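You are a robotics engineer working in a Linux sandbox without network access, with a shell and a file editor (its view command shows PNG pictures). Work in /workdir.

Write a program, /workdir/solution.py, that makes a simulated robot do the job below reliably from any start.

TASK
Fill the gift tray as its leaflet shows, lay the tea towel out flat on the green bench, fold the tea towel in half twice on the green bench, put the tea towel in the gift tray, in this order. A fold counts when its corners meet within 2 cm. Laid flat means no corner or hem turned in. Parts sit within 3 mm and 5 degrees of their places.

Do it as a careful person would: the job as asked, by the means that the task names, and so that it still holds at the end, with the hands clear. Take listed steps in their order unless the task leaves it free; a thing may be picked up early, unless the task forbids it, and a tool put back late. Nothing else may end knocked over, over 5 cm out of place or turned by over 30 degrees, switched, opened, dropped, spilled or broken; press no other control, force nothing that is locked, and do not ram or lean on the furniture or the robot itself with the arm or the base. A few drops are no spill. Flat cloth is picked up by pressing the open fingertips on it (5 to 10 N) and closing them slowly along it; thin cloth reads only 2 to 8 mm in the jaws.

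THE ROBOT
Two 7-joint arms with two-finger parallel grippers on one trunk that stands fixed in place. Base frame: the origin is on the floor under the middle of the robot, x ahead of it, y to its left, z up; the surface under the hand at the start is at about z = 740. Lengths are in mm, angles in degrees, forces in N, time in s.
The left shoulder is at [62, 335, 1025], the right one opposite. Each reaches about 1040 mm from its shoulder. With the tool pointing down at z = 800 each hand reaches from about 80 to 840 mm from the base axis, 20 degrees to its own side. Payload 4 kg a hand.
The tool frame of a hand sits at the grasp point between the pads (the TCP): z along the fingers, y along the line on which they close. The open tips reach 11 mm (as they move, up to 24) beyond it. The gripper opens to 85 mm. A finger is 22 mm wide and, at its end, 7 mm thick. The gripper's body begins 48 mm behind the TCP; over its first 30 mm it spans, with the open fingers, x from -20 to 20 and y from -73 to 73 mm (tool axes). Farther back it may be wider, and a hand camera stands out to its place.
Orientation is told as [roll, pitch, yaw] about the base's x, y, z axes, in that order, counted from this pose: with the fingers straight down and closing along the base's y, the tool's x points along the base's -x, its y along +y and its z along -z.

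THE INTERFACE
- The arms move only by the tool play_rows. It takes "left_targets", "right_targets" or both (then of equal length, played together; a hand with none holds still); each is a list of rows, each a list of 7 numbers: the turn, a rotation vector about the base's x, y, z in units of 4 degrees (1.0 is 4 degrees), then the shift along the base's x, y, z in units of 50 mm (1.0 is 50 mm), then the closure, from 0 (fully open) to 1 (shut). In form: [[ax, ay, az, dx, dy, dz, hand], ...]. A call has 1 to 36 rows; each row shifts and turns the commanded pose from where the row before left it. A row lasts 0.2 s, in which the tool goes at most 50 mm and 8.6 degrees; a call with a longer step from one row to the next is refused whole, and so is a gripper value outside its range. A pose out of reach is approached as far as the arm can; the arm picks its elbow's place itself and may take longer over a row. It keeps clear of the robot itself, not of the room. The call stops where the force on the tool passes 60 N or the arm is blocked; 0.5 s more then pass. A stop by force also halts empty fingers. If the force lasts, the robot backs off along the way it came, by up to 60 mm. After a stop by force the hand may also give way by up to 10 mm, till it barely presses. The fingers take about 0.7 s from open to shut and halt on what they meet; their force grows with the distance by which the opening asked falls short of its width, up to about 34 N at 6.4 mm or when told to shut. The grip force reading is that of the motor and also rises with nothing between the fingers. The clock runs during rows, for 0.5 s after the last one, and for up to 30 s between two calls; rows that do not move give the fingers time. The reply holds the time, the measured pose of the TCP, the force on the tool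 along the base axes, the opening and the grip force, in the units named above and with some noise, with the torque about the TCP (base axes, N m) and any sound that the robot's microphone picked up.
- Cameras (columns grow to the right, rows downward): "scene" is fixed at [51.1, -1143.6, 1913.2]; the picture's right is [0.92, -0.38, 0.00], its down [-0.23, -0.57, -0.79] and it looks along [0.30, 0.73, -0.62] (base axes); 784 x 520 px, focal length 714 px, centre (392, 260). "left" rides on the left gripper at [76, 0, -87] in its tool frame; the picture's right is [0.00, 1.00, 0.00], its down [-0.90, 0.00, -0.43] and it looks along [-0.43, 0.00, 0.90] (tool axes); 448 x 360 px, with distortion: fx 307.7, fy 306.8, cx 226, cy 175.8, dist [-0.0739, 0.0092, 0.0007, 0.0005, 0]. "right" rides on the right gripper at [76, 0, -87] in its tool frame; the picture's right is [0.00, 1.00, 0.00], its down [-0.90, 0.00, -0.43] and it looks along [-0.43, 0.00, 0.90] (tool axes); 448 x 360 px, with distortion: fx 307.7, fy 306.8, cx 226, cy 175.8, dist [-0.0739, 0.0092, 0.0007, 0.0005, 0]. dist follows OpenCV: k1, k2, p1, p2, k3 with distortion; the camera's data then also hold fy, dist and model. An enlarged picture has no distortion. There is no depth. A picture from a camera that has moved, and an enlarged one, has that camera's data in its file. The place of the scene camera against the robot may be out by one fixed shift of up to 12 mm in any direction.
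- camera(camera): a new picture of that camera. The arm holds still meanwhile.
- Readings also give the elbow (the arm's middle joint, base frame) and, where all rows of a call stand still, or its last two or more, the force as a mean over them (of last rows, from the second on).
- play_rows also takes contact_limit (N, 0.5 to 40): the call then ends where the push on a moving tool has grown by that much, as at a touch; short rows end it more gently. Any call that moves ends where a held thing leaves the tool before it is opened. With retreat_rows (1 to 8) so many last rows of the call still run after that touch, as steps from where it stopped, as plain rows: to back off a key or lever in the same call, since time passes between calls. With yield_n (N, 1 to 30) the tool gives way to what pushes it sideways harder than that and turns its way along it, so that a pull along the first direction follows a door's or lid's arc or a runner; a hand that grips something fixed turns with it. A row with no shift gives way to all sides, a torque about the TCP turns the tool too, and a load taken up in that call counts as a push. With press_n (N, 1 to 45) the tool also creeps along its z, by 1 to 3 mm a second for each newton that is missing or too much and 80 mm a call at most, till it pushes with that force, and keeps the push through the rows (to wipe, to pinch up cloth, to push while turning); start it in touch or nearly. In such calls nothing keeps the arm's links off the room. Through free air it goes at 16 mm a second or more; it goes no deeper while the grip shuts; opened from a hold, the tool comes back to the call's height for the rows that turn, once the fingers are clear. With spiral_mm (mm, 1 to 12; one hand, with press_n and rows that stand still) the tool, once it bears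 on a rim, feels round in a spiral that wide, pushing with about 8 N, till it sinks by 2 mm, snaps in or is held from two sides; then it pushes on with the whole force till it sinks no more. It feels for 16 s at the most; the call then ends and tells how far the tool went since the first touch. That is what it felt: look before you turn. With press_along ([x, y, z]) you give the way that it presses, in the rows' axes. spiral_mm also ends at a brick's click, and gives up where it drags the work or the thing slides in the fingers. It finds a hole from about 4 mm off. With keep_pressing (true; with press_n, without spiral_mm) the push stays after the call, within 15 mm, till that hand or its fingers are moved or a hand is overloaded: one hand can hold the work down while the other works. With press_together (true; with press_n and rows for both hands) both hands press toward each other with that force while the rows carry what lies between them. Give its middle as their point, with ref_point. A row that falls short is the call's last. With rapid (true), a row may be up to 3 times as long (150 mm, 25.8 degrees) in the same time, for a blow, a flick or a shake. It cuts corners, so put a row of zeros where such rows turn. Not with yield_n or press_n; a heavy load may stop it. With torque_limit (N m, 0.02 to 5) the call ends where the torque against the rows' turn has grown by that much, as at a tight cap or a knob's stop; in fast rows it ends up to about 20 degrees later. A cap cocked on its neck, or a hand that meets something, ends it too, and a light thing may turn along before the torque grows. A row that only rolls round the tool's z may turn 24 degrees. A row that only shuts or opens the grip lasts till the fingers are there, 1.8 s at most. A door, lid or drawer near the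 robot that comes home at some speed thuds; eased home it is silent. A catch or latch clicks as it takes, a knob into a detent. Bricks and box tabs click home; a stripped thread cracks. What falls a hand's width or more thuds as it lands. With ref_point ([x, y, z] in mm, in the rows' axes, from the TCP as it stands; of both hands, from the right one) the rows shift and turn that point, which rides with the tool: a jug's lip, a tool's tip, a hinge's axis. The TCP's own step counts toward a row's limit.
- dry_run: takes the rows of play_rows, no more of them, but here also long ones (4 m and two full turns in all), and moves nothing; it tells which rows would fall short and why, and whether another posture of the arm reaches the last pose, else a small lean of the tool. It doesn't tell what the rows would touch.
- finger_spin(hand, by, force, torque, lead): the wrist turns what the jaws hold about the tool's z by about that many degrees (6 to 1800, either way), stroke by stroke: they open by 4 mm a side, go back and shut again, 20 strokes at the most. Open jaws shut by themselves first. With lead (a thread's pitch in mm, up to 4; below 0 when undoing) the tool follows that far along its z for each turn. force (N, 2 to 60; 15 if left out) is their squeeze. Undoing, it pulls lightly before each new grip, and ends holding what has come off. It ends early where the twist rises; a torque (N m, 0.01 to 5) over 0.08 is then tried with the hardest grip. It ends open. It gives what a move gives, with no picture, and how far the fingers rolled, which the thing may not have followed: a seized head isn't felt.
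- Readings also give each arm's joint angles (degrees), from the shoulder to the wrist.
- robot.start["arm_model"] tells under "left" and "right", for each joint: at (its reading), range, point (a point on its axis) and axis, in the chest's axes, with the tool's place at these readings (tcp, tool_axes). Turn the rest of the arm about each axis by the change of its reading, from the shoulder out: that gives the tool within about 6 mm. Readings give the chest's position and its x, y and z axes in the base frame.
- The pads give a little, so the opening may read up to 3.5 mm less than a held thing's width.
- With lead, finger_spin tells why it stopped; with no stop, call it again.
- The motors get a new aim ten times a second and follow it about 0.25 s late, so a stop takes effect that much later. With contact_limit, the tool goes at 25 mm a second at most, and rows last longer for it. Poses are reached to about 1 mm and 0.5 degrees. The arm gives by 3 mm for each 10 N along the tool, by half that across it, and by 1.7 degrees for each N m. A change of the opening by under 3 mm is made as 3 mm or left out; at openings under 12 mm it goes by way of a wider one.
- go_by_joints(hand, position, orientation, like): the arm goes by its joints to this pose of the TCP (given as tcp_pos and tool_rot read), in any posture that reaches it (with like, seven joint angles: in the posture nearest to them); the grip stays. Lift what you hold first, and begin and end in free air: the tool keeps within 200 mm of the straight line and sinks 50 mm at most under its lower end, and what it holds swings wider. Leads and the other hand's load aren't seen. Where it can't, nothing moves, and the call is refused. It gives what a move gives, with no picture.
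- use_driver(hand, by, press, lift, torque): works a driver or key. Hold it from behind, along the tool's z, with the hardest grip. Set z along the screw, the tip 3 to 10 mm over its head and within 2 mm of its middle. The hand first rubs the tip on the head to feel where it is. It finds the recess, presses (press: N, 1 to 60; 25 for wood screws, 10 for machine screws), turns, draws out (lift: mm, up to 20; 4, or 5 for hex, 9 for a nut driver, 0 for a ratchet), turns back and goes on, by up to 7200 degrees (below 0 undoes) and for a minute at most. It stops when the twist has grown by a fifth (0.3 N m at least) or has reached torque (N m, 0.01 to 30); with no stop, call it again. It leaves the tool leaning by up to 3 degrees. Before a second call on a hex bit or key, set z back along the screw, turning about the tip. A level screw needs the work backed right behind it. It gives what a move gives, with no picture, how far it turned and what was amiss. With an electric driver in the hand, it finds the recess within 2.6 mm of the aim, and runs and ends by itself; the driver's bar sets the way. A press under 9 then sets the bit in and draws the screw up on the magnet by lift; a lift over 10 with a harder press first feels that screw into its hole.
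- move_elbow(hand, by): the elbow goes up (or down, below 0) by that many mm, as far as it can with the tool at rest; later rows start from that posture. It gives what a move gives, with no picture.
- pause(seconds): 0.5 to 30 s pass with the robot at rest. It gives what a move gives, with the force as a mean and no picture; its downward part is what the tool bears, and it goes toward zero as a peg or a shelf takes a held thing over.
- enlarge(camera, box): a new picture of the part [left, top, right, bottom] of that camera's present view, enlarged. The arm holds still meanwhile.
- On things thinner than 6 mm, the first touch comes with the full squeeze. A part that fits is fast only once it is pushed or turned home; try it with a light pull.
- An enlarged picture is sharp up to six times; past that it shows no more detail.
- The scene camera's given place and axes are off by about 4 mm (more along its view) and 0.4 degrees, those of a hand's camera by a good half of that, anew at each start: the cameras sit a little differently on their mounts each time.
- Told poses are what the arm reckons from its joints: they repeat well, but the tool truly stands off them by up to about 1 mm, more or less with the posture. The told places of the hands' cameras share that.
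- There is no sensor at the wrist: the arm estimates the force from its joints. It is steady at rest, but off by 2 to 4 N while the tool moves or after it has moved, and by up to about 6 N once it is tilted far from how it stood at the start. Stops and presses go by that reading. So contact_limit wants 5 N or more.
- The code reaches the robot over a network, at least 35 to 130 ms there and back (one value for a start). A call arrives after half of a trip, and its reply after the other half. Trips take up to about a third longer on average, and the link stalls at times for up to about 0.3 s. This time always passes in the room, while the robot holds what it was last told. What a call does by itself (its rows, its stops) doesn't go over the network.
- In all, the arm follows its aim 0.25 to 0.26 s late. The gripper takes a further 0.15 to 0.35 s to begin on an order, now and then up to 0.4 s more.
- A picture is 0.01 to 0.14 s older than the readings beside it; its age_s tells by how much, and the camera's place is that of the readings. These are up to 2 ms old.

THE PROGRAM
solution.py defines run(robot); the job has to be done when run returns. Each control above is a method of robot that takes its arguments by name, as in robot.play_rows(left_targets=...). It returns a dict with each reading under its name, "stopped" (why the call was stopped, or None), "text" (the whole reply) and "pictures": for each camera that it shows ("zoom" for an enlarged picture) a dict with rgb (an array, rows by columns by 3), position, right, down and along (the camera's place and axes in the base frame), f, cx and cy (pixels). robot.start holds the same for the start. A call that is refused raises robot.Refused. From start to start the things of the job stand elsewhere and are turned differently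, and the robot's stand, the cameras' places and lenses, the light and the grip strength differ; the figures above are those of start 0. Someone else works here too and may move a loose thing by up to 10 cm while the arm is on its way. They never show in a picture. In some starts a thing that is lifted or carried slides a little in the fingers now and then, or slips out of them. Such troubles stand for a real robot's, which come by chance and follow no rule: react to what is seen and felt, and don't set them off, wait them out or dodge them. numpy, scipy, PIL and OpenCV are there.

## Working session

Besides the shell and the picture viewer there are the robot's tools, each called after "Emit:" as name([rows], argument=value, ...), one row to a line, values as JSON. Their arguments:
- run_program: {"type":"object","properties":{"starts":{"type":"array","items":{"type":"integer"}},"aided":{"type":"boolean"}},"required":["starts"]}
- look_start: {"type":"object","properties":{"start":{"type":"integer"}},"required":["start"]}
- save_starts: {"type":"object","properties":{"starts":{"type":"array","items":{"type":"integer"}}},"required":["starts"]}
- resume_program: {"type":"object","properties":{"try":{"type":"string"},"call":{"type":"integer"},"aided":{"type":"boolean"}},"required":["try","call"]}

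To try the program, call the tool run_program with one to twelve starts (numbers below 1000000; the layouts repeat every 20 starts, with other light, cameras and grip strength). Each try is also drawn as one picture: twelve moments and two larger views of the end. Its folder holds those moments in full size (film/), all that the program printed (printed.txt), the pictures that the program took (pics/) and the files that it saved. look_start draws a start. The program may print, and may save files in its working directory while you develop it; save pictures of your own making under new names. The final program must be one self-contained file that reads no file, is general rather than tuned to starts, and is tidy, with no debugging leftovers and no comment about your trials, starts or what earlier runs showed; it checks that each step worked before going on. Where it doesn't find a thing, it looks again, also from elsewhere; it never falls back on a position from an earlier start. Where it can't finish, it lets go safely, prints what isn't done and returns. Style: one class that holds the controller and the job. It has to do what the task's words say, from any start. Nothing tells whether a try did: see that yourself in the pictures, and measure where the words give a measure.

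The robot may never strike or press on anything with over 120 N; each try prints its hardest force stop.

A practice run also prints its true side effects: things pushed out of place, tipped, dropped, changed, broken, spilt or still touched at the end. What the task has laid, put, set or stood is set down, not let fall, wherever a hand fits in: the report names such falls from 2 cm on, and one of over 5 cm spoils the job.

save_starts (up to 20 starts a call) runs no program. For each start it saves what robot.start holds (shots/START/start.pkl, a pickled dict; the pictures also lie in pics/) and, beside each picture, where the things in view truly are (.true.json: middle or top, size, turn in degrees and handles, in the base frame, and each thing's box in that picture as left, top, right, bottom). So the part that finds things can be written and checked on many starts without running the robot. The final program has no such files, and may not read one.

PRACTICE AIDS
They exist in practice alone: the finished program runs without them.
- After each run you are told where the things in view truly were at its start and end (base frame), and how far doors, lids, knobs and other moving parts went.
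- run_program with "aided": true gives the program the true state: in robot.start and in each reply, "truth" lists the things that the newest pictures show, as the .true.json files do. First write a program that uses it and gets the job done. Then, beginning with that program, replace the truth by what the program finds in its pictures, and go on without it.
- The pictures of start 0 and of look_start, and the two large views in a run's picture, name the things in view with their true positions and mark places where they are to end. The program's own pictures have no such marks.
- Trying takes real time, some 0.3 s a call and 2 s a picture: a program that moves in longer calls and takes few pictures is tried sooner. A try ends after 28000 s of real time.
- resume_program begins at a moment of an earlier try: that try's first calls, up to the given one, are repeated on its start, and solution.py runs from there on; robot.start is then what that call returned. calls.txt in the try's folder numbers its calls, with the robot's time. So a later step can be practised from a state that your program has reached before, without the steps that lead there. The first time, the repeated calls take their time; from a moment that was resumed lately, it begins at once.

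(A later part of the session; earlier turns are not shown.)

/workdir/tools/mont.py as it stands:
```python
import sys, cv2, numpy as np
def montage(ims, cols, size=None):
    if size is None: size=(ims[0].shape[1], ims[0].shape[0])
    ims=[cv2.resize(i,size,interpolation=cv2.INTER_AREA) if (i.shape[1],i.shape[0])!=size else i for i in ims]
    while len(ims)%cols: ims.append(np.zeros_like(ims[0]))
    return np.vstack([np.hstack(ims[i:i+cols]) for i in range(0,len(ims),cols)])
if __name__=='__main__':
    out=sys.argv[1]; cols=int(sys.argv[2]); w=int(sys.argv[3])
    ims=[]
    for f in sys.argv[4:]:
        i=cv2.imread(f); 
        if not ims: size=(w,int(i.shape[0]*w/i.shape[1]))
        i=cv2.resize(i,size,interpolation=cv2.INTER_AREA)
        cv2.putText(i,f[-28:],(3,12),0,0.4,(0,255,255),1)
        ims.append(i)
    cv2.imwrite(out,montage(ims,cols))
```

```bash
cd /workdir && cat dev/30_see.py
```

```text
    # ------------------------------------------------------------------ seeing

    def picture(self, hand, around=None, radius=None):
        """A new picture from a hand at rest; with a point and a radius, that spot enlarged."""
        if around is None:
            picture = dict(self.call("camera", camera=hand)["pictures"][hand])
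        else:
            lens = self.lens(hand, self.position(hand), self.axes(hand))
            size = np.array(lens["rgb"].shape[1::-1], float)
            half = np.minimum(radius * lens["f"] / ((around - lens["position"]) @ lens["along"]) * size / size[1], size / 2)
            middle = np.clip(self.project(lens, around), half, size - half)
            box = [int(value) for value in (*(middle - half), *(middle + half))]
            picture = dict(self.call("enlarge", camera=hand, box=box)["pictures"]["zoom"])
        return self.develop(picture, hand, self.position(hand), self.opening(hand))

    def lens(self, hand, position, axes):
        """The data of a hand's camera for some pose of the tool."""
        turned = axes @ Rotation.from_euler("y", -CAMERA_PITCH, degrees=True).as_matrix()
        return dict(self.robot.start["pictures"][hand], position=position + axes @ (CAMERA + self.mount_error[hand]),
                    right=turned[:, 1], down=-turned[:, 0], along=turned[:, 2])

    def develop(self, picture, hand, position, opening):
        """Adds the tool's pose, the tints and the mask of what the hand's own fingers leave free."""
        axes = np.column_stack([-picture["down"], picture["right"], picture["along"]])
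        axes = axes @ Rotation.from_euler("y", CAMERA_PITCH, degrees=True).as_matrix()
        picture.update(hand=hand, tcp=position, axes=axes, opening=opening,
                       position=position + axes @ (CAMERA + self.mount_error[hand]))
        logs = np.log(cv2.GaussianBlur(picture["rgb"].astype(np.float32), (0, 0), 0.6) + 4.0)
        tint = np.dstack([logs[..., 0] - logs[..., 1], logs[..., 2] - logs[..., 1], logs[..., 1]])
        if hand not in self.bench_tint:
            green = (tint[..., 0] + tint[..., 1] < -0.25) & (tint[..., 0] < -0.1) & (tint[..., 2] > 4.1)
            self.bench_tint[hand] = np.median(tint[green], axis=0)
        picture["tint"] = tint - self.bench_tint[hand]
        free = np.ones(tint.shape[:2], np.uint8)
        half, tip = opening / 2, self.tip_length(opening)
        pad = (13.0, ((half - 0.5, tip + 1), (half + 17, tip + 1), (half - 0.5, tip - 40), (half + 17, tip - 40)))
        knuckle = (20.0, ((half + 4, tip - 36), (half + 38, tip - 34), (half, tip - 50), (80.0, -62.0)))
        for width, corners in (pad, knuckle):
            for side in (-1.0, 1.0):
                outline = np.array([[x, side * y, z] for x in (-width, width) for y, z in corners])
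                pixels = np.clip(self.project(picture, position + outline @ axes.T), -20000, 20000)
                cv2.fillConvexPoly(free, cv2.convexHull(pixels.astype(np.int32)), 0)
        picture["free"] = free.astype(np.float32)
        return picture

    def calibrate(self, hand, pictures):
        """Finds how far a camera is off its nominal place from where it sees the open fingertips."""
        tip = self.tip_length(FULL_OPENING)
        x, y = np.arange(-8.0, 20.0, 0.1), np.arange(30.0, 60.0, 0.1)
        corners = []
        for side in (-1.0, 1.0):
            plane = np.stack(np.meshgrid(x, side * y, tip, indexing="ij"), -1)[:, :, 0]
            view = np.mean([self.sample(picture, picture["tcp"] + plane @ picture["axes"].T, picture["rgb"].astype(np.float32))[0]
                            for picture in pictures], axis=0)
            across = ndimage.gaussian_filter1d(view[np.abs(x + 2) < 3].mean(axis=(0, 2)), 3, order=1)
            inner = y[np.argmin(np.where(y < 50, across, 0.0))]
            along = ndimage.gaussian_filter1d(view[:, np.abs(y - inner - 4.5) < 1.5].mean(axis=1), 3, axis=0, order=1)
            rise = np.linalg.norm(along, axis=1) * (x > 1)
            peaks = np.flatnonzero((rise == ndimage.maximum_filter1d(rise, 15)) & (rise > 0.6 * rise.max()))
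            corners.append([x[peaks[-1]], side * inner])
        seen, lens = np.mean(corners, axis=0), CAMERA + self.mount_error[hand]
        scale = (corners[1][1] - corners[0][1]) / pictures[0]["opening"]
        true = np.array([*((TIP_FRONT, 0.0) - (seen - lens[:2]) / scale), tip - (tip - lens[2]) / scale])
        self.mount_error[hand] = np.clip(true - CAMERA, -5.0, 5.0)
        self.note('mount', hand, self.mount_error[hand], np.array(corners).ravel())  #DBG

    @staticmethod
    def tip_length(opening):
        """How far the fingertips reach beyond the TCP."""
        return 24.3 - 0.93 * (57.0 - np.sqrt(57.0 ** 2 - (opening / 2 - 4.7) ** 2))

    @staticmethod
    def project(picture, points):
        offset = np.asarray(points, float) - picture["position"]
        depth = np.maximum(offset @ picture["along"], 1.0)
        x, y = offset @ picture["right"] / depth, offset @ picture["down"] / depth
        if "dist" in picture:
            k1, k2, p1, p2, k3 = picture["dist"]
            square = np.minimum(x * x + y * y, 1.5)
            gain = 1 + square * (k1 + square * (k2 + square * k3))
            x, y = (x * gain + 2 * p1 * x * y + p2 * (square + 2 * x * x),
                    y * gain + 2 * p2 * x * y + p1 * (square + 2 * y * y))
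        return np.stack([picture["cx"] + picture["f"] * x, picture["cy"] + picture.get("fy", picture["f"]) * y], -1)

    def sample(self, picture, points, *layers):
        """The values of some layers of a picture where an array of points shows in it."""
        pixels = self.project(picture, points).astype(np.float32)
        return [cv2.remap(picture[layer] if isinstance(layer, str) else layer, pixels[..., 0], pixels[..., 1], cv2.INTER_LINEAR)
                for layer in layers]

    def from_above(self, pictures, height, grid=None):
        """The tints on a level plane, each from the picture that sees it most steeply, and where any does."""
        grid = self.grid if grid is None else grid
        points = np.dstack([grid, np.full(grid.shape[:2], height)])
        tints, best = np.zeros(points.shape, np.float32), np.full(grid.shape[:2], np.inf)
        for picture in pictures:
            tint, free = self.sample(picture, points, "tint", "free")
            slant = np.linalg.norm(grid - picture["position"][:2], axis=-1) / (picture["position"][2] - height)
            better = (free > 0.99) & (slant < best)
            tints[better], best[better] = tint[better], slant[better]
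        return tints, best < 1.3

    @staticmethod
    def likeness(tints, tint, spread):
        return np.exp(-((tints[..., 0] - tint[0]) ** 2 + (tints[..., 1] - tint[1]) ** 2) / spread ** 2).astype(np.float32)

    @staticmethod
    def is_green(tints):
        return (tints[..., 0] < 0.13) & (tints[..., 0] + 0.5 * tints[..., 1] < 0.13) & (np.abs(tints[..., 1] + 0.05) < 0.2)

    @staticmethod
    def is_red(tints):
        return (tints[..., 0] > 0.68) & (tints[..., 1] > -0.25)

    @staticmethod
    def disc(radius, cell=CELL):
        size = int(np.ceil(radius / cell))
        return (np.hypot(*np.mgrid[-size:size + 1, -size:size + 1]) * cell <= radius).astype(np.uint8)

    @staticmethod
    def largest(mask):
        labels, count = ndimage.label(mask)
        return labels == 1 + np.argmax(np.bincount(labels.ravel())[1:]) if count else np.zeros(mask.shape, bool)

    def in_tray_frame(self, points):
        along = self.direction(self.tray[2])
        return (np.asarray(points)[..., :2] - self.tray[:2]) @ np.array([along, [-along[1], along[0]]]).T

    def tray_point(self, point):
        along = self.direction(self.tray[2])
        return self.tray[:2] + np.asarray(point) @ np.array([along, [-along[1], along[0]]])

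    def find_tray(self, pictures):
        """The tray's middle and heading, from its wooden floor and rim around the green insert."""
        tints, seen = self.from_above(pictures, BENCH + TRAY_HEIGHT)
        wood = np.minimum(1.5 * self.likeness(tints, WOOD, 0.17), 1.0)
        image = np.where(seen, wood - self.is_green(tints), 0.0).astype(np.float32)

        def match(angle, scale):
            size = int(225 / CELL / scale)
            offsets = np.stack(np.mgrid[-size:size + 1, -size:size + 1], -1) * CELL * scale
            along, across = offsets @ self.direction(angle), offsets @ self.direction(angle + 90)
            out = np.maximum(np.abs(along), np.abs(across))
            model = np.select([out > TRAY_HALF + 16, out > TRAY_HALF, out > TRAY_HALF - 8, along > INSERT_EDGE],
                              [0.0, -1.5, 2.0, -1.0], 0.3).astype(np.float32)
            scores = cv2.filter2D(image[::scale, ::scale], -1, model, borderType=cv2.BORDER_CONSTANT) / np.abs(model).sum()
            best = np.unravel_index(np.argmax(scores), scores.shape)
            return scores[best], (*self.grid[::scale, ::scale][best], angle)

        rough = max(match(angle, 2) for angle in range(0, 360, 5))[1][2]
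        score, tray = max(match(angle, 1) for angle in np.arange(rough - 4.0, rough + 4.1, 0.5))
        self.note('tray', round(score, 2), np.array(tray))  #DBG
        return np.array(tray) if score > 0.45 else None

    def spot_part(self, name, pictures, base=BENCH):
        """Where a round patch of the part's tint and size stands clear of its surroundings."""
        part, found = PARTS[name], []
        inner = self.disc(part.spot[0]).astype(np.float32)
        outer = self.disc(part.radius + 13).astype(np.float32)
        hole = self.disc(part.radius + 5)
        outer -= np.pad(hole, (len(outer) - len(hole)) // 2)
        for picture in pictures:
            tints, seen = self.from_above([picture], base + part.height - part.spot[1])
            like = self.likeness(tints, part.tint, 0.45 if name == "jar" else 0.16) * seen
            if name == "jar":
                like *= np.clip((tints[..., 0] - 0.3) / 0.25, 0.0, 1.0) * (tints[..., 1] > -0.08)
            around = 1.5 * like + 0.5 * (seen & ~self.is_green(tints))
            scores = cv2.filter2D(like, -1, inner / inner.sum()) - cv2.filter2D(around.astype(np.float32), -1, outer / outer.sum())
            scores[self.heights > BENCH + 45] = -1.0
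            for other, place in self.places.items():
                if other != name and other in self.placed:
                    scores[np.linalg.norm(self.grid - place[:2], axis=-1) < 20] = -1.0
            best = np.unravel_index(np.argmax(scores), scores.shape)
            found.append((scores[best], *self.grid[best]))
        score, *place = max(found)
        self.note('spot', name, np.round(np.array(found), 2).tolist())  #DBG
        return self.at(place, base + part.height) if score > 0.3 else None

    def fit_rings(self, picture, rings, guess, reach, ways=None, normal=UP):
        """Fits circles about one axis to the edges in a picture.

        Their middle is sought within reach of the guess along two ways (level ones if left out).
        Gives the middle and the share of the circles that lies on an edge.
        """
        image = cv2.GaussianBlur(picture["rgb"].astype(np.float32), (0, 0), 1.0)
        first = self.unit(np.cross([0.0, 1.0, 0.0], normal))
        plane = np.array([first, np.cross(normal, first)])
        ways = plane if ways is None else np.asarray(ways)
        spokes = self.direction(np.arange(0, 360, 4)).T @ plane
        outline = np.concatenate([radius * spokes - below * normal for radius, below in rings])
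        spokes = np.tile(spokes, (len(rings), 1))

        def edges(middles, width):
            """The contrast across each arc of 20 degrees; clutter cancels out along an arc."""
            points = middles[:, None] + outline
            outside, free = self.sample(picture, points + width * spokes, image, "free")
            inside, = self.sample(picture, points - width * spokes, image)
            step = (outside - inside) / (np.linalg.norm(outside + inside, axis=-1, keepdims=True) + 60.0)
            step = np.clip(step, -0.06, 0.06).reshape(len(middles), -1, 5, 3)
            contrast = np.maximum(np.linalg.norm(step.mean(axis=2), axis=-1) - 0.5 * np.linalg.norm(step.std(axis=2), axis=-1), 0.0)
            return np.where(free.reshape(step.shape[:3]).min(axis=2) > 0.99, contrast, np.nan)

        def score(middles, width):
            contrast = np.nan_to_num(edges(middles, width), nan=0.006)
            return (contrast / (contrast + 0.02)).mean(axis=1)

        steps = np.arange(-reach, reach + 0.1, 0.5)
        middles = guess + np.stack(np.meshgrid(steps, steps), -1).reshape(-1, 2) @ ways
        scores = np.concatenate([score(chunk, 0.5) for chunk in np.array_split(middles, 1 + len(middles) // 1000)])
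        middle = middles[np.argmax(scores)]
        best = optimize.minimize(lambda v: -score((middle + v @ ways)[None], 0.3)[0], np.zeros(2), method="Nelder-Mead",
                                 options={"initial_simplex": 0.3 * np.eye(3, 2, -1), "xatol": 0.02})
        middle = middle + best.x @ ways
        contrast = edges(middle[None], 0.5)[0].reshape(len(rings), -1)
        visible = ~np.isnan(contrast).any(axis=0)
        share = (contrast[:, visible].max(axis=0) > 0.012).sum() / max(visible.sum(), 0.6 * visible.size)
        self.debug_rings(picture, middle + outline, share, -best.fun, (rings, guess, reach, ways, normal))  #DBG
        return middle, share

    def take_posture(self):
        """Brings both arms over the bench with the elbows upright, clear of the wall."""
        self.set_opening(HANDS, FULL_OPENING)
        self.rise(1000.0)
        for hand, (position, attitude, joints) in HOME.items():
            if abs(self.state[hand + "_joint angles"][2] - joints[2]) > 12.0:
                self.go(hand, position, attitude)
                self.call("go_by_joints", hand=hand, position=list(position), orientation=list(attitude[::-1]), like=list(joints))

    def survey(self):
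        """Looks over the bench with both hands and maps what stands on it."""
        self.take_posture()
        pictures = []
        for left, right in ((240, -170), (90, -370), (-60, -420)):
            self.move({"left": ((450, left, 1110), (90, 0, 0)), "right": ((470, right, 1110), (-90, 0, 0))}, still=2)
            pictures += [self.picture(hand) for hand in HANDS]
        for hand in HANDS:
            self.calibrate(hand, [picture for picture in pictures if picture["hand"] == hand])
        pictures = [self.develop(picture, picture["hand"], picture["tcp"], picture["opening"]) for picture in pictures]
        self.map_bench(pictures)
        self.dump('survey', ([{k: v for k, v in p.items() if k not in ('tint', 'free')} for p in pictures], self.truth))  #DBG
        return pictures

    def map_bench(self, pictures):
        """Finds the bench's edges and the tray, and bounds the heights of the other large things."""
        tints, seen = self.from_above(pictures, BENCH)
        green = self.is_green(tints) & seen
        bench = self.largest(cv2.morphologyEx(green.astype(np.uint8), cv2.MORPH_OPEN, self.disc(3)))
        self.front = self.grid[np.argmax(bench.sum(axis=1) > 100), 0, 0] + 8.0
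        wall = self.grid[0, np.flatnonzero(bench.sum(axis=0) > 8)[-1], 1] + 2.0
        tray = self.find_tray(pictures)
        self.tray = self.tray if tray is None else tray
        things = seen & ~green & (self.grid[..., 0] > self.front + 6) & (self.grid[..., 1] < wall - 14)
        in_tray = np.zeros(MAP_SHAPE, bool)
        if self.tray is not None:
            out = np.abs(self.in_tray_frame(self.grid)).max(axis=-1)
            things &= out > TRAY_HALF + 18
            in_tray = out < TRAY_HALF + 2
            wall = max(wall, self.grid[in_tray][:, 1].max())
        towel = self.towel_mask(tints, seen)
        large = cv2.morphologyEx((things & ~towel).astype(np.uint8), cv2.MORPH_CLOSE, self.disc(4))
        large = cv2.morphologyEx(ndimage.binary_fill_holes(large).astype(np.uint8), cv2.MORPH_OPEN, self.disc(36))
        large = cv2.dilate(large, self.disc(16)) & things
        large = ndimage.binary_fill_holes(cv2.morphologyEx(large, cv2.MORPH_CLOSE, self.disc(4)))
        shirts = self.likeness(tints, PARTS["votive"].tint, 0.4) > 0.3
        self.heights = np.full(MAP_SHAPE, BENCH)
        labels, count = ndimage.label(large)
        for label in range(1, count + 1):
            thing = labels == label
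            hidden = thing | ~seen
            top = 130.0 if shirts[thing].mean() > 0.5 else 270.0
            self.heights[thing] += np.minimum(20.0 + 2.0 * CELL * ndimage.distance_transform_edt(hidden), top)[thing]
        if self.tray is not None:
            self.heights[in_tray] = BENCH + TRAY_HEIGHT
            self.heights[out < TRAY_HALF - 12] = BENCH + INSERT_TOP
            self.heights[(out < TRAY_HALF - 12) & (self.in_tray_frame(self.grid)[..., 0] < INSERT_EDGE - 4)] = BENCH + TRAY_FLOOR
        self.heights[self.grid[..., 1] > wall] = 2000.0
        self.heap = np.minimum(2.0 * CELL * ndimage.distance_transform_edt(towel), 100.0) + 15.0 * towel
        self.note('front', self.front, 'wall', wall)  #DBG

    def towel_mask(self, tints, seen, cell=CELL):
        """The towel: the largest red patch, with the white stripes between."""
        red = self.is_red(tints) & seen
        near = cv2.dilate(red.astype(np.uint8), self.disc(13, cell)) > 0
        cloth = near & seen & (tints[..., 0] + tints[..., 1] > 0.24) & (tints[..., 1] > -0.06) | red
        cloth = cv2.morphologyEx(cloth.astype(np.uint8), cv2.MORPH_CLOSE, self.disc(2, cell))
        labels, count = ndimage.label(cloth)
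        reds = np.bincount(labels[red], minlength=count + 1)
        reds[0] = 0
        return (labels == np.argmax(reds)) & (reds.max() * cell ** 2 > 2000)
```

```bash
cd /workdir && cat dev/40_room.py dev/50_fill.py dev/dbg.py exp/*.py tools/off.py tools/build.py
```

```text
    # ------------------------------------------------------------------ keeping clear

    def outline(self, opening):
        """Points on the outside of a hand, its wrist and the part that it carries, in the tool frame."""
        half, tip = opening / 2, self.tip_length(opening)
        points = [[x, side * y, z] for side in (-1, 1) for x, y, z in (
            (11, half, tip), (-11, half, tip), (11, half + 8, tip), (-11, half + 8, tip), (0, half + 14, tip - 6),
            (17, half + 33, tip - 42), (-17, half + 33, tip - 42), (17, 70, -62), (-17, 70, -62), (0, 75, -90),
            (20, 12, -48), (-20, 12, -48), (-56, 20, -82), (-56, 20, -120), (68, 16, -94), (93, 16, -82),
            (101, 16, -103), (83, 48, -140))]
        for back, radius in ((105, 40), (200, 40), (310, 52)):
            points += [[*(radius * self.direction(angle)), -back] for angle in range(0, 360, 45)]
        return np.vstack([points, self.load])

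    def obstacles(self, near, skip=(), towel=True):
        """What stands around a place, as columns (x, y, top)."""
        heights = np.maximum(self.heights, BENCH + self.heap) if towel else self.heights.copy()
        for name, top in self.places.items():
            if name not in skip:
                inside = np.linalg.norm(self.grid - top[:2], axis=-1) < PARTS[name].radius + 2
                heights[inside] = np.maximum(heights[inside], top[2])
        grid, heights = self.grid[::2, ::2], ndimage.maximum_filter(heights, 2)[::2, ::2]
        keep = (heights > BENCH + 1) & (np.linalg.norm(grid - near[:2], axis=-1) < 230)
        return np.vstack([np.column_stack([grid[keep], heights[keep]]), [near[0], near[1], 0.0]]).astype(np.float32)

    def clearance(self, columns, position, attitude, opening):
        points = (position + self.outline(opening) @ self.axes_of(attitude).T).astype(np.float32)
        gaps = points[:, None] - columns[columns[:, 2] > points[:, 2].min() - 40]
        gaps[..., 2] = np.maximum(gaps[..., 2], 0.0)
        return float(np.sqrt((gaps ** 2).sum(axis=-1).min(initial=1600.0)))

    def best_attitude(self, hand, point, reach, opening, tilts, skip=(), prefer=90.0):
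        """The (merit, attitude) that leaves most room when the spot at reach along the fingers is at the point."""
        columns, options = self.obstacles(point, skip), [(-np.inf, None)]
        for tilt in tilts:
            for yaw in range(0, 360, 10):
                attitude = np.array([yaw, tilt, 0.0])
                position = point - reach * self.axes_of(attitude)[:, 2]
                if self.reaches(hand, position, attitude) and self.reaches(hand, position + 100 * UP, attitude):
                    room = min(self.clearance(columns, position, attitude, opening), 14.0)
                    options.append((room - 0.02 * abs(self.wrap(yaw - prefer)) - 0.2 * abs(tilt), attitude))
        return max(options, key=lambda option: option[0])

    def rise(self, height=930.0):
        """Lifts whichever hands are lower than this, straight up."""
        low = {hand: (self.at(self.position(hand), height), None) for hand in HANDS if self.position(hand)[2] < height - 5}
        if low:
            self.move(low)

    def travel(self, hand, position, attitude, still=0, skip=()):
        """Goes up, across and down to a pose, by way of the bench's middle where the straight way is tight."""
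        here, now = self.position(hand), self.attitude(hand)
        turn = np.array([self.yaw_change(hand, position, attitude[0]), attitude[1] - now[1], attitude[2] - now[2]])
        routes = []
        for lift in (0.0, 20.0, 40.0, 70.0, 110.0):
            level = max(here[2], position[2]) + lift
            start, end = (self.at(here, level), now), (self.at(position, level), now + turn)
            middle = self.at(np.clip((here[:2] + position[:2]) / 2, (400, -200), (480, 220)), level)
            routes += [[start, end], [start, (middle, now), (middle, now + turn), end]]
        rooms = []
        for route in routes:
            rooms.append(min(self.room_along(hand, first, second, skip) for first, second in zip(route, route[1:])))
            if rooms[-1] > 8.0:
                break
        self.note('travel', hand, position, attitude, np.array(rooms))  #DBG
        stops = [*routes[int(np.argmax(np.array(rooms) - 0.3 * np.arange(len(rooms))))], (position, attitude)]
        stops = [stop for stop, before in zip(stops, [(here, now)] + stops)
                 if np.linalg.norm(stop[0] - before[0]) + np.abs(self.wrap(stop[1] - before[1])).sum() > 0.5] or stops[-1:]
        for number, stop in enumerate(stops, 1):
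            reply = self.go(hand, *stop, still=still if number == len(stops) else 0)
            if reply["stopped"]:
                return False
        return True

    def room_along(self, hand, first, second, skip):
        count = 2 + int(np.linalg.norm(second[0] - first[0]) / 40 + abs(second[1][0] - first[1][0]) / 20)
        room = np.inf
        for part in np.linspace(0.0, 1.0, count):
            position, attitude = (a + part * (b - a) for a, b in zip(first, second))
            wrist = np.linalg.norm(position - WRIST * self.axes_of(attitude)[:, 2] - SHOULDER[hand])
            room = min(room, wrist - 245.0, self.clearance(self.obstacles(position, skip), position, attitude, self.opening(hand)))
        return room

    # ------------------------------------------------------------------ filling the tray

    def fill_tray(self):
        self.take_stock()
        for name, well, under in STEPS:
            for _ in range(5):
                if self.fit_part(name, well, under):
                    break
                self.take_stock()
            else:
                raise Failed(f"the {name} is not in its place")

    def take_stock(self):
        """Finds the tray and the parts that are still to be put in."""
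        pictures = self.survey()
        if self.tray is None:
            raise Failed("the gift tray was not found")
        for name, well, _ in STEPS:
            if name in self.placed:
                self.places[name][:2] = self.tray_point(WELLS[well][0])
            else:
                self.places.pop(name, None)
                top = self.spot_part(name, pictures)
                if top is not None:
                    self.places[name] = top
        self.note('stock', self.tray, self.places)  #DBG

    def plan_part(self, name, goal, under):
        """The attitudes for picking a part up and for setting it down; they share one tilt."""
        part, plans = PARTS[name], []
        tip = self.tip_length(2 * part.radius)
        for tilt in (0.0, -8.0, -15.0):
            put = self.best_attitude("left", goal - part.grip * UP, tip, 2 * part.radius + 10, [tilt], (name, under))
            if put[1] is not None:
                pick = self.best_attitude("left", self.places[name] - part.grip * UP, tip, 2 * part.radius + 20, [tilt], (name,), put[1][0])
                plans.append((min(pick[0], put[0]) + 0.1 * (pick[0] + put[0]), pick[1], put[1]))
                if plans[-1][0] > 13.0:
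                    break
        merit, pick, put = max(plans + [(-np.inf, None, None)], key=lambda plan: plan[0])
        self.note('plan', name, plans)  #DBG
        if pick is None:
            raise Failed(f"the {name} is out of reach")
        return pick, put

    def grip_pose(self, name, top, attitude):
        """Where the TCP stands when the hand holds a part whose top is at this point."""
        part = PARTS[name]
        lowest = 11.0 * abs(np.sin(np.radians(attitude[1])))
        return top - (part.grip - lowest) * UP - self.tip_length(2 * part.radius) * self.axes_of(attitude)[:, 2]

    def fit_part(self, name, well, under):
        """Takes one part to its place. False when it has to be looked for again."""
        part = PARTS[name]
        if name not in self.places:
            return False
        goal = self.at(self.tray_point(WELLS[well][0]), BENCH + SEAT[name] + part.height)
        plan = self.approach_part(name, goal, under)
        held = plan and self.grasp_part(name, plan[0])
        if not held:
            return False
        return self.insert_part(name, well, under, goal, plan[1], held)

    def approach_part(self, name, goal, under):
        """Brings the open hand over the part, following it if it was moved. Gives the plan."""
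        part = PARTS[name]
        for _ in range(4):
            pick, put = self.plan_part(name, goal, under)
            planned = self.places[name]
            hover = self.grip_pose(name, planned, pick)
            self.rise(880.0)
            self.closure["left"] = 0.0
            self.travel("left", self.at(hover, max(hover[2] + 90.0, 880.0)), pick, still=2)
            top = self.spot_part(name, [self.picture("left")], planned[2] - part.height)
            if top is None:
                return None
            self.places[name] = top
            if np.linalg.norm(top - planned) < 25:
                top, share = self.fit_rings(self.picture("left", top, part.radius + 22), part.rings, top, 10.0)
                self.note('over', name, top, share); self.true_part(name)  #DBG
                if share < 0.7:
                    return None
                self.places[name] = top
                return pick, put
        return None

    def grasp_part(self, name, attitude):
        """Goes down around the part and shuts on it. Gives its top and its axis in the tool frame."""
        part, top = PARTS[name], self.places[name]
        self.closure["left"] = 1.0 - (2 * part.radius + 20) / FULL_OPENING
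        self.go("left", self.grip_pose(name, top, attitude) + (part.grip + 25) * UP, attitude, still=2)
        top, share = self.fit_rings(self.picture("left", top, part.radius + 16), part.rings, top, 5.0)
        self.note('near', name, top, share)  #DBG
        if share < 0.7:
            return None
        position = self.grip_pose(name, top, attitude)
        self.go("left", position + (part.grip + 8) * UP, attitude)
        if self.go("left", position, attitude, contact_limit=7)["stopped"]:
            return None
        self.set_opening(["left"], 2 * part.radius - 6, rows=4)
        self.set_opening(["left"], 0.0)
        self.settle("left")
        if not self.holding(name):
            self.release(name)
            return None
        axes = self.axes("left")
        grasped = axes.T @ (top - self.position("left")) * (1.0, 0.0, 1.0)
        seen, share = self.see_held(name, grasped, axes.T @ UP, 3.0)
        self.note('held', name, 'expected', grasped, 'seen', seen, share); self.true_part(name)  #DBG
        return grasped, seen, axes.T @ UP

    def see_held(self, name, top, axis, reach):
        """Where the top of the held part is now, in the tool frame."""
        picture = self.picture("left", self.position("left") + self.axes("left") @ top, PARTS[name].radius + 14)
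        position, axes = picture["tcp"], picture["axes"]
        seen, share = self.fit_rings(picture, PARTS[name].rings, position + axes @ top, reach, axes.T[[0, 2]], axes @ axis)
        return axes.T @ (seen - position), share

    def release(self, name):
        """Opens just wide enough and draws the hand straight up."""
        self.load = np.zeros((0, 3))
        self.set_opening(["left"], 2 * PARTS[name].radius + 11, rows=3)
        self.settle("left")
        self.shift("left", (PARTS[name].grip + 14) * UP, step=20.0)

    def holding(self, name):
        return abs(self.opening("left") - (2 * PARTS[name].radius - 0.7)) < 3.0 and self.state["left_gripper_force"] > 8.0

    def look_pose(self, goal, attitude, foot_above_mouth):
        """The lowest pose beside a part's place from which the camera sees past the carried part."""
        aside = self.axes_of(attitude)[:, 1]
        aside = aside * np.sign(aside[:2] @ (self.tray[:2] - goal[:2] + 1e-3))
        columns = self.obstacles(goal)
        for lift in np.arange(30.0, 120.0, 10.0) - foot_above_mouth:
            for side in (70.0, -70.0):
                look = goal + side * aside + lift * UP
                if self.reaches("left", look, attitude) and self.clearance(columns, look, attitude, self.opening("left")) > 9.0:
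                    return look
        return goal + 70.0 * aside + 100.0 * UP

    def insert_part(self, name, well, under, goal, attitude, held):
        """Carries the held part over its place, lines the two up in the same camera and sets it in."""
        part = PARTS[name]
        grasped, first_seen, axis = held
        source = self.position("left"), self.attitude("left")
        across = np.cross([0.0, 1.0, 0.0], axis)
        self.load = np.array([grasped - part.height * axis + part.radius * (c * across + [0.0, s, 0.0])
                              for c, s in self.direction(np.arange(0, 360, 45)).T])
        del self.places[name]
        if under:
            rings, mouth = PARTS[under].rings, self.places[under].copy()
        else:
            radius = WELLS[well][1]
            rings, mouth = ((radius + CHAMFER, 0.0), (radius, CHAMFER)), self.at(goal, BENCH + INSERT_TOP)
        depth = mouth[2] - (goal[2] - part.height)
        look = self.look_pose(self.at(mouth, goal[2]) - self.axes_of(attitude) @ grasped, attitude, -depth)
        self.shift("left", 15.0 * UP, step=15.0)
        for _ in range(3):
            if not (self.holding(name) and self.travel("left", look, attitude, still=2) and self.holding(name)):
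                break
            mouth, share = self.fit_rings(self.picture("left", mouth, rings[0][0] + 20), rings, mouth, 10.0)
            seen, held_share = self.see_held(name, first_seen, axis, 6.0)
            self.note('mouth', name, mouth, share, 'tray frame', self.true_tray_frame(mouth), 'slide', seen - first_seen, held_share); self.true_part(name)  #DBG
            if share < 0.7:
                break
            goal = self.at(mouth, goal[2])
            home = goal - self.axes_of(attitude) @ (grasped + seen - first_seen)
            self.go("left", self.at(home, look[2]), attitude)
            if self.seat_part(name, home, attitude, depth, under):
                self.release(name)
                self.places[name] = goal
                self.placed.append(name)
                self.picture("left", goal, 50); self.true_part(name)  #DBG
                if under and not self.clicked:
                    self.press_home(name, attitude)
                return True
            self.go("left", self.at(home, look[2]), attitude, step=25.0)
        self.put_back(name, *source)
        return False

    def seat_part(self, name, home, attitude, depth, under):
        """Lowers the part till it bears, feeling for the hole if it stands on the rim."""
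        self.clicked = False
        for _ in range(2):
            self.go("left", home + (depth + 6.0) * UP, attitude, still=1, step=25.0)
        if not self.holding(name):
            return False
        self.go("left", home - 6.0 * UP, attitude, contact_limit=6, step=4.0)
        high = self.position("left")[2] - home[2]
        self.note('touch, high by', high)  #DBG
        down = [0.0, 0.0, -1.0]
        if high > depth - 4.0 and self.holding(name):
            self.play({"left": []}, still=4, press_n=8, press_along=down, spiral_mm=5)
        elif under or high > 2.0:
            self.play({"left": []}, still=3, press_n=10, press_along=down)
        high = self.position("left")[2] - home[2]
        self.note('pressed, high by', high)  #DBG
        return self.holding(name) and high < (depth - 4.0 if under else 3.0)

    def press_home(self, name, attitude):
        """Presses a closure with the shut fingertips till it clicks."""
        self.set_opening(["left"], 0.0)
        touch = self.places[name] - self.tip_length(0.0) * self.axes_of(attitude)[:, 2]
        self.go("left", touch + 14.0 * UP, attitude)
        self.go("left", touch - 6.0 * UP, attitude, contact_limit=6, step=4.0)
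        self.note('press touch high by', self.position("left")[2] - touch[2])  #DBG
        for force in (32, 42):
            if not self.clicked:
                self.play({"left": []}, still=6, press_n=force, press_along=[0.0, 0.0, -1.0])
        self.go("left", touch + 40.0 * UP, attitude)
        self.picture("left", self.places[name], 50); self.true_part(name)  #DBG

    def put_back(self, name, position, attitude):
        """Sets a part that is still in the hand down where it came from."""
        if self.holding(name):
            self.travel("left", position + 15.0 * UP, attitude)
            self.go("left", position - 10.0 * UP, attitude, contact_limit=6, step=4.0)
        self.release(name)


import json, pickle, time, traceback
np.set_printoptions(precision=1, suppress=True, linewidth=250)
class Dev(GiftTrayJob):
    def __init__(self, robot):
        self.f = open('log.txt', 'w'); self.n = 0; self.truth = {}; self.t0 = time.time(); self.k = 0
        super().__init__(robot); self.take(robot.start)
    def take(self, r):
        for o in r.get('truth') or []:
            self.truth[o['name'] + ('_top' if 'top' in o else '')] = o
    def note(self, *a):
        print('#', *a, file=self.f, flush=True)
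    def call(self, control, **k):
        self.n += 1
        try: r = super().call(control, **k)
        except Exception as e:
            self.note('REFUSED', control, e); self.n -= 1; raise
        self.take(r)
        if 'left_tcp_pos' in r:
            hs = [h for h in HANDS if h + '_targets' in k or k.get('hand') == h] or HANDS
            o = {a: b for a, b in k.items() if 'targets' not in a}
            s = f"[{self.n} t{r['t']:.0f}] " + ('' if control == 'play_rows' else control + ' ') + (str(o) if o else '')
            for h in hs:
                s += f" {h[0].upper()} p{r[h+'_tcp_pos']} a{[round(v) for v in r[h+'_tool_rot'][::-1]]} F{r[h+'_wrist_force']} o{r[h+'_opening']} g{r[h+'_gripper_force']} j3={r[h+'_joint angles'][2]:.0f} j7={r[h+'_joint angles'][6]:.0f} ey={r[h+'_elbow'][1]:.0f}".replace(', ', ' ')
            extra = [l for l in r['text'].split('\n') if not l.startswith(('t:', 'left_', 'right_', 'chest', 'left joints', 'right joints'))]
            print(s, ' | '.join(extra), file=self.f, flush=True)
        return r
    def dump(self, name, obj):
        self.k += 1; pickle.dump(obj, open(f'{self.k:03d}_{name}.pkl', 'wb'))
    def show(self, name, im):
        self.k += 1; cv2.imwrite(f'{self.k:03d}_{name}.jpg', np.clip(im, 0, 255).astype(np.uint8)[:, :, ::-1]); self.note('saved', f'{self.k:03d}_{name}')
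    def true_towel(self):
        if not self.truth: return None
        t = self.truth.get('tea towel')
        if t: self.note('TRUE towel', np.array(t['own_corners']).astype(int).tolist(), t['lies_open'], t['top_z']); return np.array(t['own_corners'])
def run(robot):
    j = Dev(robot)
    try: experiment(j)
    except Exception: j.note(traceback.format_exc()); print('CRASH', traceback.format_exc()[-300:])
    j.note('real time', round(time.time() - j.t0))
def _debug_rings(self, picture, pts, share, score, args):
    self.dump('ring', ({k: v for k, v in picture.items() if k not in ('tint', 'free')}, args, self.mount_error, dict(self.truth))); self.k -= 1
    im = picture['rgb'].copy()
    im[picture['free'] < 0.5] //= 2
    for u, v in self.project(picture, pts[::2]):
        cv2.circle(im, (int(round(u)), int(round(v))), 1, (255, 0, 255), -1)
    cv2.putText(im, f'{share:.2f} {score:.2f}', (5, 350), 0, 0.6, (255, 255, 0), 2)
    self.show('ring', im)
Dev.debug_rings = _debug_rings
NAMES = dict(zip(PARTS, ['candle tin', 'tin lid', 'match jar', 'jar cork', 'beeswax votive']))
def _true_part(self, name):
    o = self.truth.get(NAMES[name])
    if o: self.note('TRUE', name, o['centre'], o['foot_top_z'], 'tilt', o['tilt'], 'yaw', o['yaw'])
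def _true_tray_frame(self, p):
    o = self.truth.get('gift tray')
    if not o: return None
    a = self.direction(o['yaw']); d = p[:2] - o['centre'][:2]
    return np.array([d @ a, d @ [-a[1], a[0]]])
Dev.true_part = _true_part; Dev.true_tray_frame = _true_tray_frame
def experiment(j):
    j.fill_tray()
    j.survey()
def experiment(j): pass
def experiment(j):
    def shot(h,box=None):
        r=j.call('camera',camera=h) if box is None else j.call('enlarge',camera=h,box=box)
        p=dict(r['pictures'][h if box is None else 'zoom']); p['hand']=h; p['tcp']=j.position(h); p['axes']=j.axes(h); p['opening']=j.opening(h); p['keys']=list(r)
        return p
    out=[]
    j.move({'left':(None,(90,0,0)),'right':(None,(-90,0,0))})
    j.move({'left':([450,330,1110],(90,0,0)),'right':([480,-330,1110],(-90,0,0))},still=2)
    out+= [shot('left'),shot('right')]
    j.move({'left':([450,130,1110],(90,0,0)),'right':([480,-330,1110],(-90,0,0))},still=2)
    out+= [shot('left')]
    j.move({'left':([450,-60,1110],(90,0,0)),'right':([480,-400,1110],(-90,0,0))},still=2)
    out+= [shot('left')]
    out+= [shot('left',[70,190,160,260]),shot('left',[292,190,382,260])]
    j.move({'left':([450,250,1110],(90,0,0)),'right':([480,-50,1110],(-90,0,0))},still=2)
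    out+= [shot('right')]
    out+= [shot('right',[70,190,160,260]),shot('right',[292,190,382,260])]
    j.dump('survey',(out,j.truth))
import sys,os,pickle,subprocess,importlib.util,numpy as np,cv2
sys.path.insert(0,'/workdir/tools')
subprocess.check_call(['python3','/workdir/tools/build.py','none','/tmp/sol_dev.py'])
sp=importlib.util.spec_from_file_location('S','/tmp/sol_dev.py'); S=importlib.util.module_from_spec(sp); sys.modules['S']=S; sp.loader.exec_module(S)
import mont
class Stub:
    start=pickle.load(open('/workdir/shots/0/start.pkl','rb'))
def job(verbose=True):
    cwd=os.getcwd(); os.makedirs('/tmp/off',exist_ok=True); os.chdir('/tmp/off'); j=S.Dev(Stub()); os.chdir(cwd)
    j.note=print if verbose else (lambda *a:None); j.ims=[]; j.show=lambda n,im: j.ims.append(np.clip(im,0,255).astype(np.uint8)); j.dump=lambda *a:None
    return j
def dev(j,p): return j.develop(dict(p),p['hand'],p['tcp'],p['opening'])
def rgb(t):
    g=np.exp(t[...,2]+5.0); return np.clip(np.dstack([g*np.exp(t[...,0]-.23),g,g*np.exp(t[...,1]-.21)]),0,255).astype(np.uint8)
def save(ims,cols,size=None,f='/workdir/view/a.png'): cv2.imwrite(f,mont.montage([np.ascontiguousarray(i[:,:,::-1]) for i in ims],cols,size))
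import sys,glob
# build.py EXPERIMENT -> dev build ; build.py final -> clean build
src=''.join(open(f).read() for f in sorted(glob.glob('/workdir/dev/[0-9][0-9]_*.py')))
if sys.argv[1]=='final':
    src=''.join(l for l in src.splitlines(True) if '#DBG' not in l)+'\n\ndef run(robot):\n    GiftTrayJob(robot).run()\n'
else:
    src+=open('/workdir/dev/dbg.py').read()+open(f'/workdir/exp/{sys.argv[1]}.py').read()
out=sys.argv[2] if len(sys.argv)>2 else '/workdir/solution.py'
open(out,'w').write(src); compile(src,out,'exec')
```

```bash
cd /workdir && python3 tools/build.py fill
```

```text
(no output)
```

Emit:
run_program(starts=[19,9,21,22], aided=true)

```text
start 19: the program ran to its end; ended at 300 s after 268 calls; force stops 0; side effects: none; picture: runs/007_start19/film.png
truly, at the start (base frame, mm): gift tray middle [478.0, 324.0, 755.0], turned 98.0 degrees; candle tin middle [584.0, 43.0, 761.0], turned -75.0 degrees; match jar middle [512.0, 37.0, 769.0], turned -50.0 degrees; beeswax votive middle [280.0, 103.0, 765.0], turned 15.0 degrees; tin lid middle [431.0, 86.0, 746.0], turned -98.0 degrees; jar cork middle [344.0, 45.0, 751.0], turned -2.0 degrees; tea towel middle [362.0, -158.0, 760.0], its own corners [[493.0, -72.0, 762.0], [474.0, -175.0, 741.0], [251.0, -197.0, 741.0], [315.0, -79.0, 752.0]], 23% lying open; green bench top [588.0, -244.0, 740.0], turned -90.0 degrees; gift tray top [483.0, 286.0, 744.0], turned 98.0 degrees; gift tray leaflet middle [785.0, 79.0, 873.0], turned -101.0 degrees
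truly, at the end (base frame, mm): gift tray middle [478.0, 323.0, 755.0], turned 98.0 degrees; candle tin middle [385.0, 408.0, 769.0], turned -34.0 degrees; match jar middle [508.0, 38.0, 769.0], turned -48.0 degrees; beeswax votive middle [280.0, 103.0, 765.0], turned 15.0 degrees; tin lid middle [385.0, 408.0, 787.0], turned -108.0 degrees; jar cork middle [344.0, 45.0, 751.0], turned -2.0 degrees; tea towel middle [362.0, -158.0, 760.0], its own corners [[493.0, -72.0, 762.0], [474.0, -175.0, 741.0], [251.0, -197.0, 741.0], [315.0, -79.0, 752.0]], 23% lying open; green bench top [588.0, -244.0, 740.0], turned -90.0 degrees; gift tray top [483.0, 286.0, 744.0], turned 98.0 degrees; yellow t-shirt middle [472.0, -568.0, 775.0], its own corners (two of the hem, then the upper outer ends) [[392.0, -564.0, 743.0], [468.0, -546.0, 742.0], [490.0, -667.0, 741.0], [412.0, -496.0, 743.0]], the middle of its top edge [565.0, -621.0, 742.0], 17% lying open
CRASH ution.py", line 825, in run
    try: experiment(j)
         ~~~~~~~~~~^^^
  File "solution.py", line 848, in experiment
    j.fill_tray()
    ~~~~~~~~~~~^^
  File "solution.py", line 580, in fill_tray
    raise Failed(f"the {name} is not in its place")
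<run_path>.Failed: the jar is not in its place

start 9: the program ran to its end; ended at 342 s after 303 calls; force stops 0; side effects: none; picture: runs/007_start9/film.png
truly, at the start (base frame, mm): gift tray middle [412.0, 346.0, 755.0], turned -94.0 degrees; candle tin middle [548.0, 129.0, 761.0], turned -102.0 degrees; match jar middle [315.0, 144.0, 769.0], turned 77.0 degrees; beeswax votive middle [243.0, 84.0, 765.0], turned 124.0 degrees; tin lid middle [444.0, 99.0, 746.0], turned -137.0 degrees; jar cork middle [224.0, 189.0, 751.0], turned -23.0 degrees; tea towel middle [335.0, -98.0, 759.0], its own corners [[468.0, -8.0, 750.0], [442.0, -95.0, 741.0], [256.0, -148.0, 741.0], [293.0, -19.0, 762.0]], 25% lying open; green bench top [538.0, -194.0, 740.0], turned -90.0 degrees; gift tray top [414.0, 384.0, 744.0], turned -94.0 degrees; gift tray leaflet middle [701.0, 295.0, 873.0], turned -91.0 degrees
truly, at the end (base frame, mm): gift tray middle [413.0, 343.0, 755.0], turned -94.0 degrees; candle tin middle [488.0, 241.0, 769.0], turned -48.0 degrees; match jar middle [403.0, 248.0, 777.0], turned 78.0 degrees; beeswax votive middle [243.0, 84.0, 765.0], turned 124.0 degrees; tin lid middle [488.0, 241.0, 788.0], turned -137.0 degrees; jar cork middle [403.0, 247.0, 809.0], turned -27.0 degrees; tea towel middle [335.0, -98.0, 759.0], its own corners [[468.0, -8.0, 750.0], [442.0, -95.0, 741.0], [256.0, -148.0, 741.0], [293.0, -19.0, 762.0]], 25% lying open; green bench top [538.0, -194.0, 740.0], turned -90.0 degrees; gift tray top [415.0, 381.0, 744.0], turned -94.0 degrees; yellow t-shirt middle [422.0, -518.0, 775.0], its own corners (two of the hem, then the upper outer ends) [[342.0, -514.0, 743.0], [418.0, -496.0, 742.0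], [440.0, -617.0, 741.0], [362.0, -446.0, 743.0]], the middle of its top edge [515.0, -571.0, 742.0], 17% lying open
CRASH on.py", line 825, in run
    try: experiment(j)
         ~~~~~~~~~~^^^
  File "solution.py", line 848, in experiment
    j.fill_tray()
    ~~~~~~~~~~~^^
  File "solution.py", line 580, in fill_tray
    raise Failed(f"the {name} is not in its place")
<run_path>.Failed: the votive is not in its place

start 21: the program ran to its end; ended at 620 s after 503 calls; force stops 0; side effects: none; picture: runs/007_start21/film.png
truly, at the start (base frame, mm): gift tray middle [509.0, 356.0, 755.0], turned 93.0 degrees; candle tin middle [545.0, 151.0, 761.0], turned -72.0 degrees; match jar middle [358.0, 141.0, 769.0], turned 81.0 degrees; beeswax votive middle [314.0, 205.0, 765.0], turned 47.0 degrees; tin lid middle [436.0, 141.0, 746.0], turned 93.0 degrees; jar cork middle [321.0, 311.0, 751.0], turned -13.0 degrees; tea towel middle [457.0, -82.0, 760.0], its own corners [[534.0, 54.0, 754.0], [547.0, -41.0, 741.0], [427.0, -246.0, 743.0], [496.0, -16.0, 783.0]], 25% lying open; green bench top [638.0, -194.0, 740.0], turned -90.0 degrees; gift tray top [512.0, 318.0, 744.0], turned 93.0 degrees; gift tray leaflet middle [785.0, 253.0, 873.0], turned -91.0 degrees; yellow t-shirt middle [522.0, -519.0, 775.0], its own corners (two of the hem, then the upper outer ends) [[442.0, -514.0, 743.0], [518.0, -496.0, 742.0], [540.0, -617.0, 741.0], [462.0, -446.0, 743.0]], the middle of its top edge [615.0, -571.0, 742.0], 17% lying open
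truly, at the end (base frame, mm): gift tray middle [503.0, 368.0, 755.0], turned 95.0 degrees; candle tin middle [414.0, 456.0, 769.0], turned -70.0 degrees; match jar middle [357.0, 141.0, 769.0], turned 81.0 degrees; beeswax votive middle [314.0, 205.0, 765.0], turned 47.0 degrees; tin lid middle [414.0, 456.0, 787.0], turned 56.0 degrees; jar cork middle [321.0, 311.0, 751.0], turned -13.0 degrees; tea towel middle [457.0, -82.0, 760.0], its own corners [[534.0, 54.0, 754.0], [547.0, -41.0, 741.0], [427.0, -246.0, 743.0], [496.0, -16.0, 783.0]], 25% lying open; green bench top [638.0, -194.0, 740.0], turned -90.0 degrees; gift tray top [507.0, 330.0, 744.0], turned 95.0 degrees; yellow t-shirt middle [522.0, -519.0, 775.0], its own corners (two of the hem, then the upper outer ends) [[442.0, -514.0, 743.0], [518.0, -496.0, 742.0], [540.0, -617.0, 741.0], [462.0, -446.0, 743.0]], the middle of its top edge [615.0, -571.0, 742.0], 17% lying open
CRASH ution.py", line 825, in run
    try: experiment(j)
         ~~~~~~~~~~^^^
  File "solution.py", line 848, in experiment
    j.fill_tray()
    ~~~~~~~~~~~^^
  File "solution.py", line 580, in fill_tray
    raise Failed(f"the {name} is not in its place")
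<run_path>.Failed: the jar is not in its place

start 22: the program ran to its end; ended at 368 s after 331 calls; force stops 0; side effects: none; picture: runs/007_start22/film.png
truly, at the start (base frame, mm): gift tray middle [418.0, 330.0, 755.0], turned -91.0 degrees; candle tin middle [558.0, -13.0, 761.0], turned -100.0 degrees; match jar middle [445.0, 133.0, 769.0], turned -34.0 degrees; beeswax votive middle [265.0, 122.0, 765.0], turned 132.0 degrees; tin lid middle [430.0, 39.0, 746.0], turned -7.0 degrees; jar cork middle [348.0, 101.0, 751.0], turned -144.0 degrees; tea towel middle [378.0, -157.0, 763.0], its own corners [[499.0, -80.0, 760.0], [477.0, -181.0, 741.0], [275.0, -191.0, 741.0], [400.0, -77.0, 741.0]], 22% lying open; green bench top [538.0, -244.0, 740.0], turned -90.0 degrees; gift tray top [419.0, 368.0, 744.0], turned -91.0 degrees; gift tray leaflet middle [732.0, 211.0, 873.0], turned -90.0 degrees
truly, at the end (base frame, mm): gift tray middle [419.0, 332.0, 755.0], turned -91.0 degrees; candle tin middle [500.0, 235.0, 769.0], turned -101.0 degrees; match jar middle [414.0, 236.0, 777.0], turned -29.0 degrees; beeswax votive middle [220.0, 246.0, 760.0], turned 88.0 degrees; tin lid middle [500.0, 235.0, 788.0], turned -7.0 degrees; jar cork middle [414.0, 236.0, 808.0], turned -158.0 degrees; tea towel middle [378.0, -157.0, 763.0], its own corners [[499.0, -80.0, 760.0], [477.0, -181.0, 741.0], [275.0, -191.0, 741.0], [400.0, -77.0, 741.0]], 22% lying open; green bench top [538.0, -244.0, 740.0], turned -90.0 degrees; gift tray top [419.0, 370.0, 744.0], turned -91.0 degrees; yellow t-shirt middle [422.0, -568.0, 775.0], its own corners (two of the hem, then the upper outer ends) [[342.0, -564.0, 743.0], [418.0, -546.0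, 742.0], [440.0, -667.0, 741.0], [362.0, -496.0, 743.0]], the middle of its top edge [515.0, -621.0, 742.0], 17% lying open
CRASH on.py", line 825, in run
    try: experiment(j)
         ~~~~~~~~~~^^^
  File "solution.py", line 848, in experiment
    j.fill_tray()
    ~~~~~~~~~~~^^
  File "solution.py", line 580, in fill_tray
    raise Failed(f"the {name} is not in its place")
<run_path>.Failed: the votive is not in its place
```

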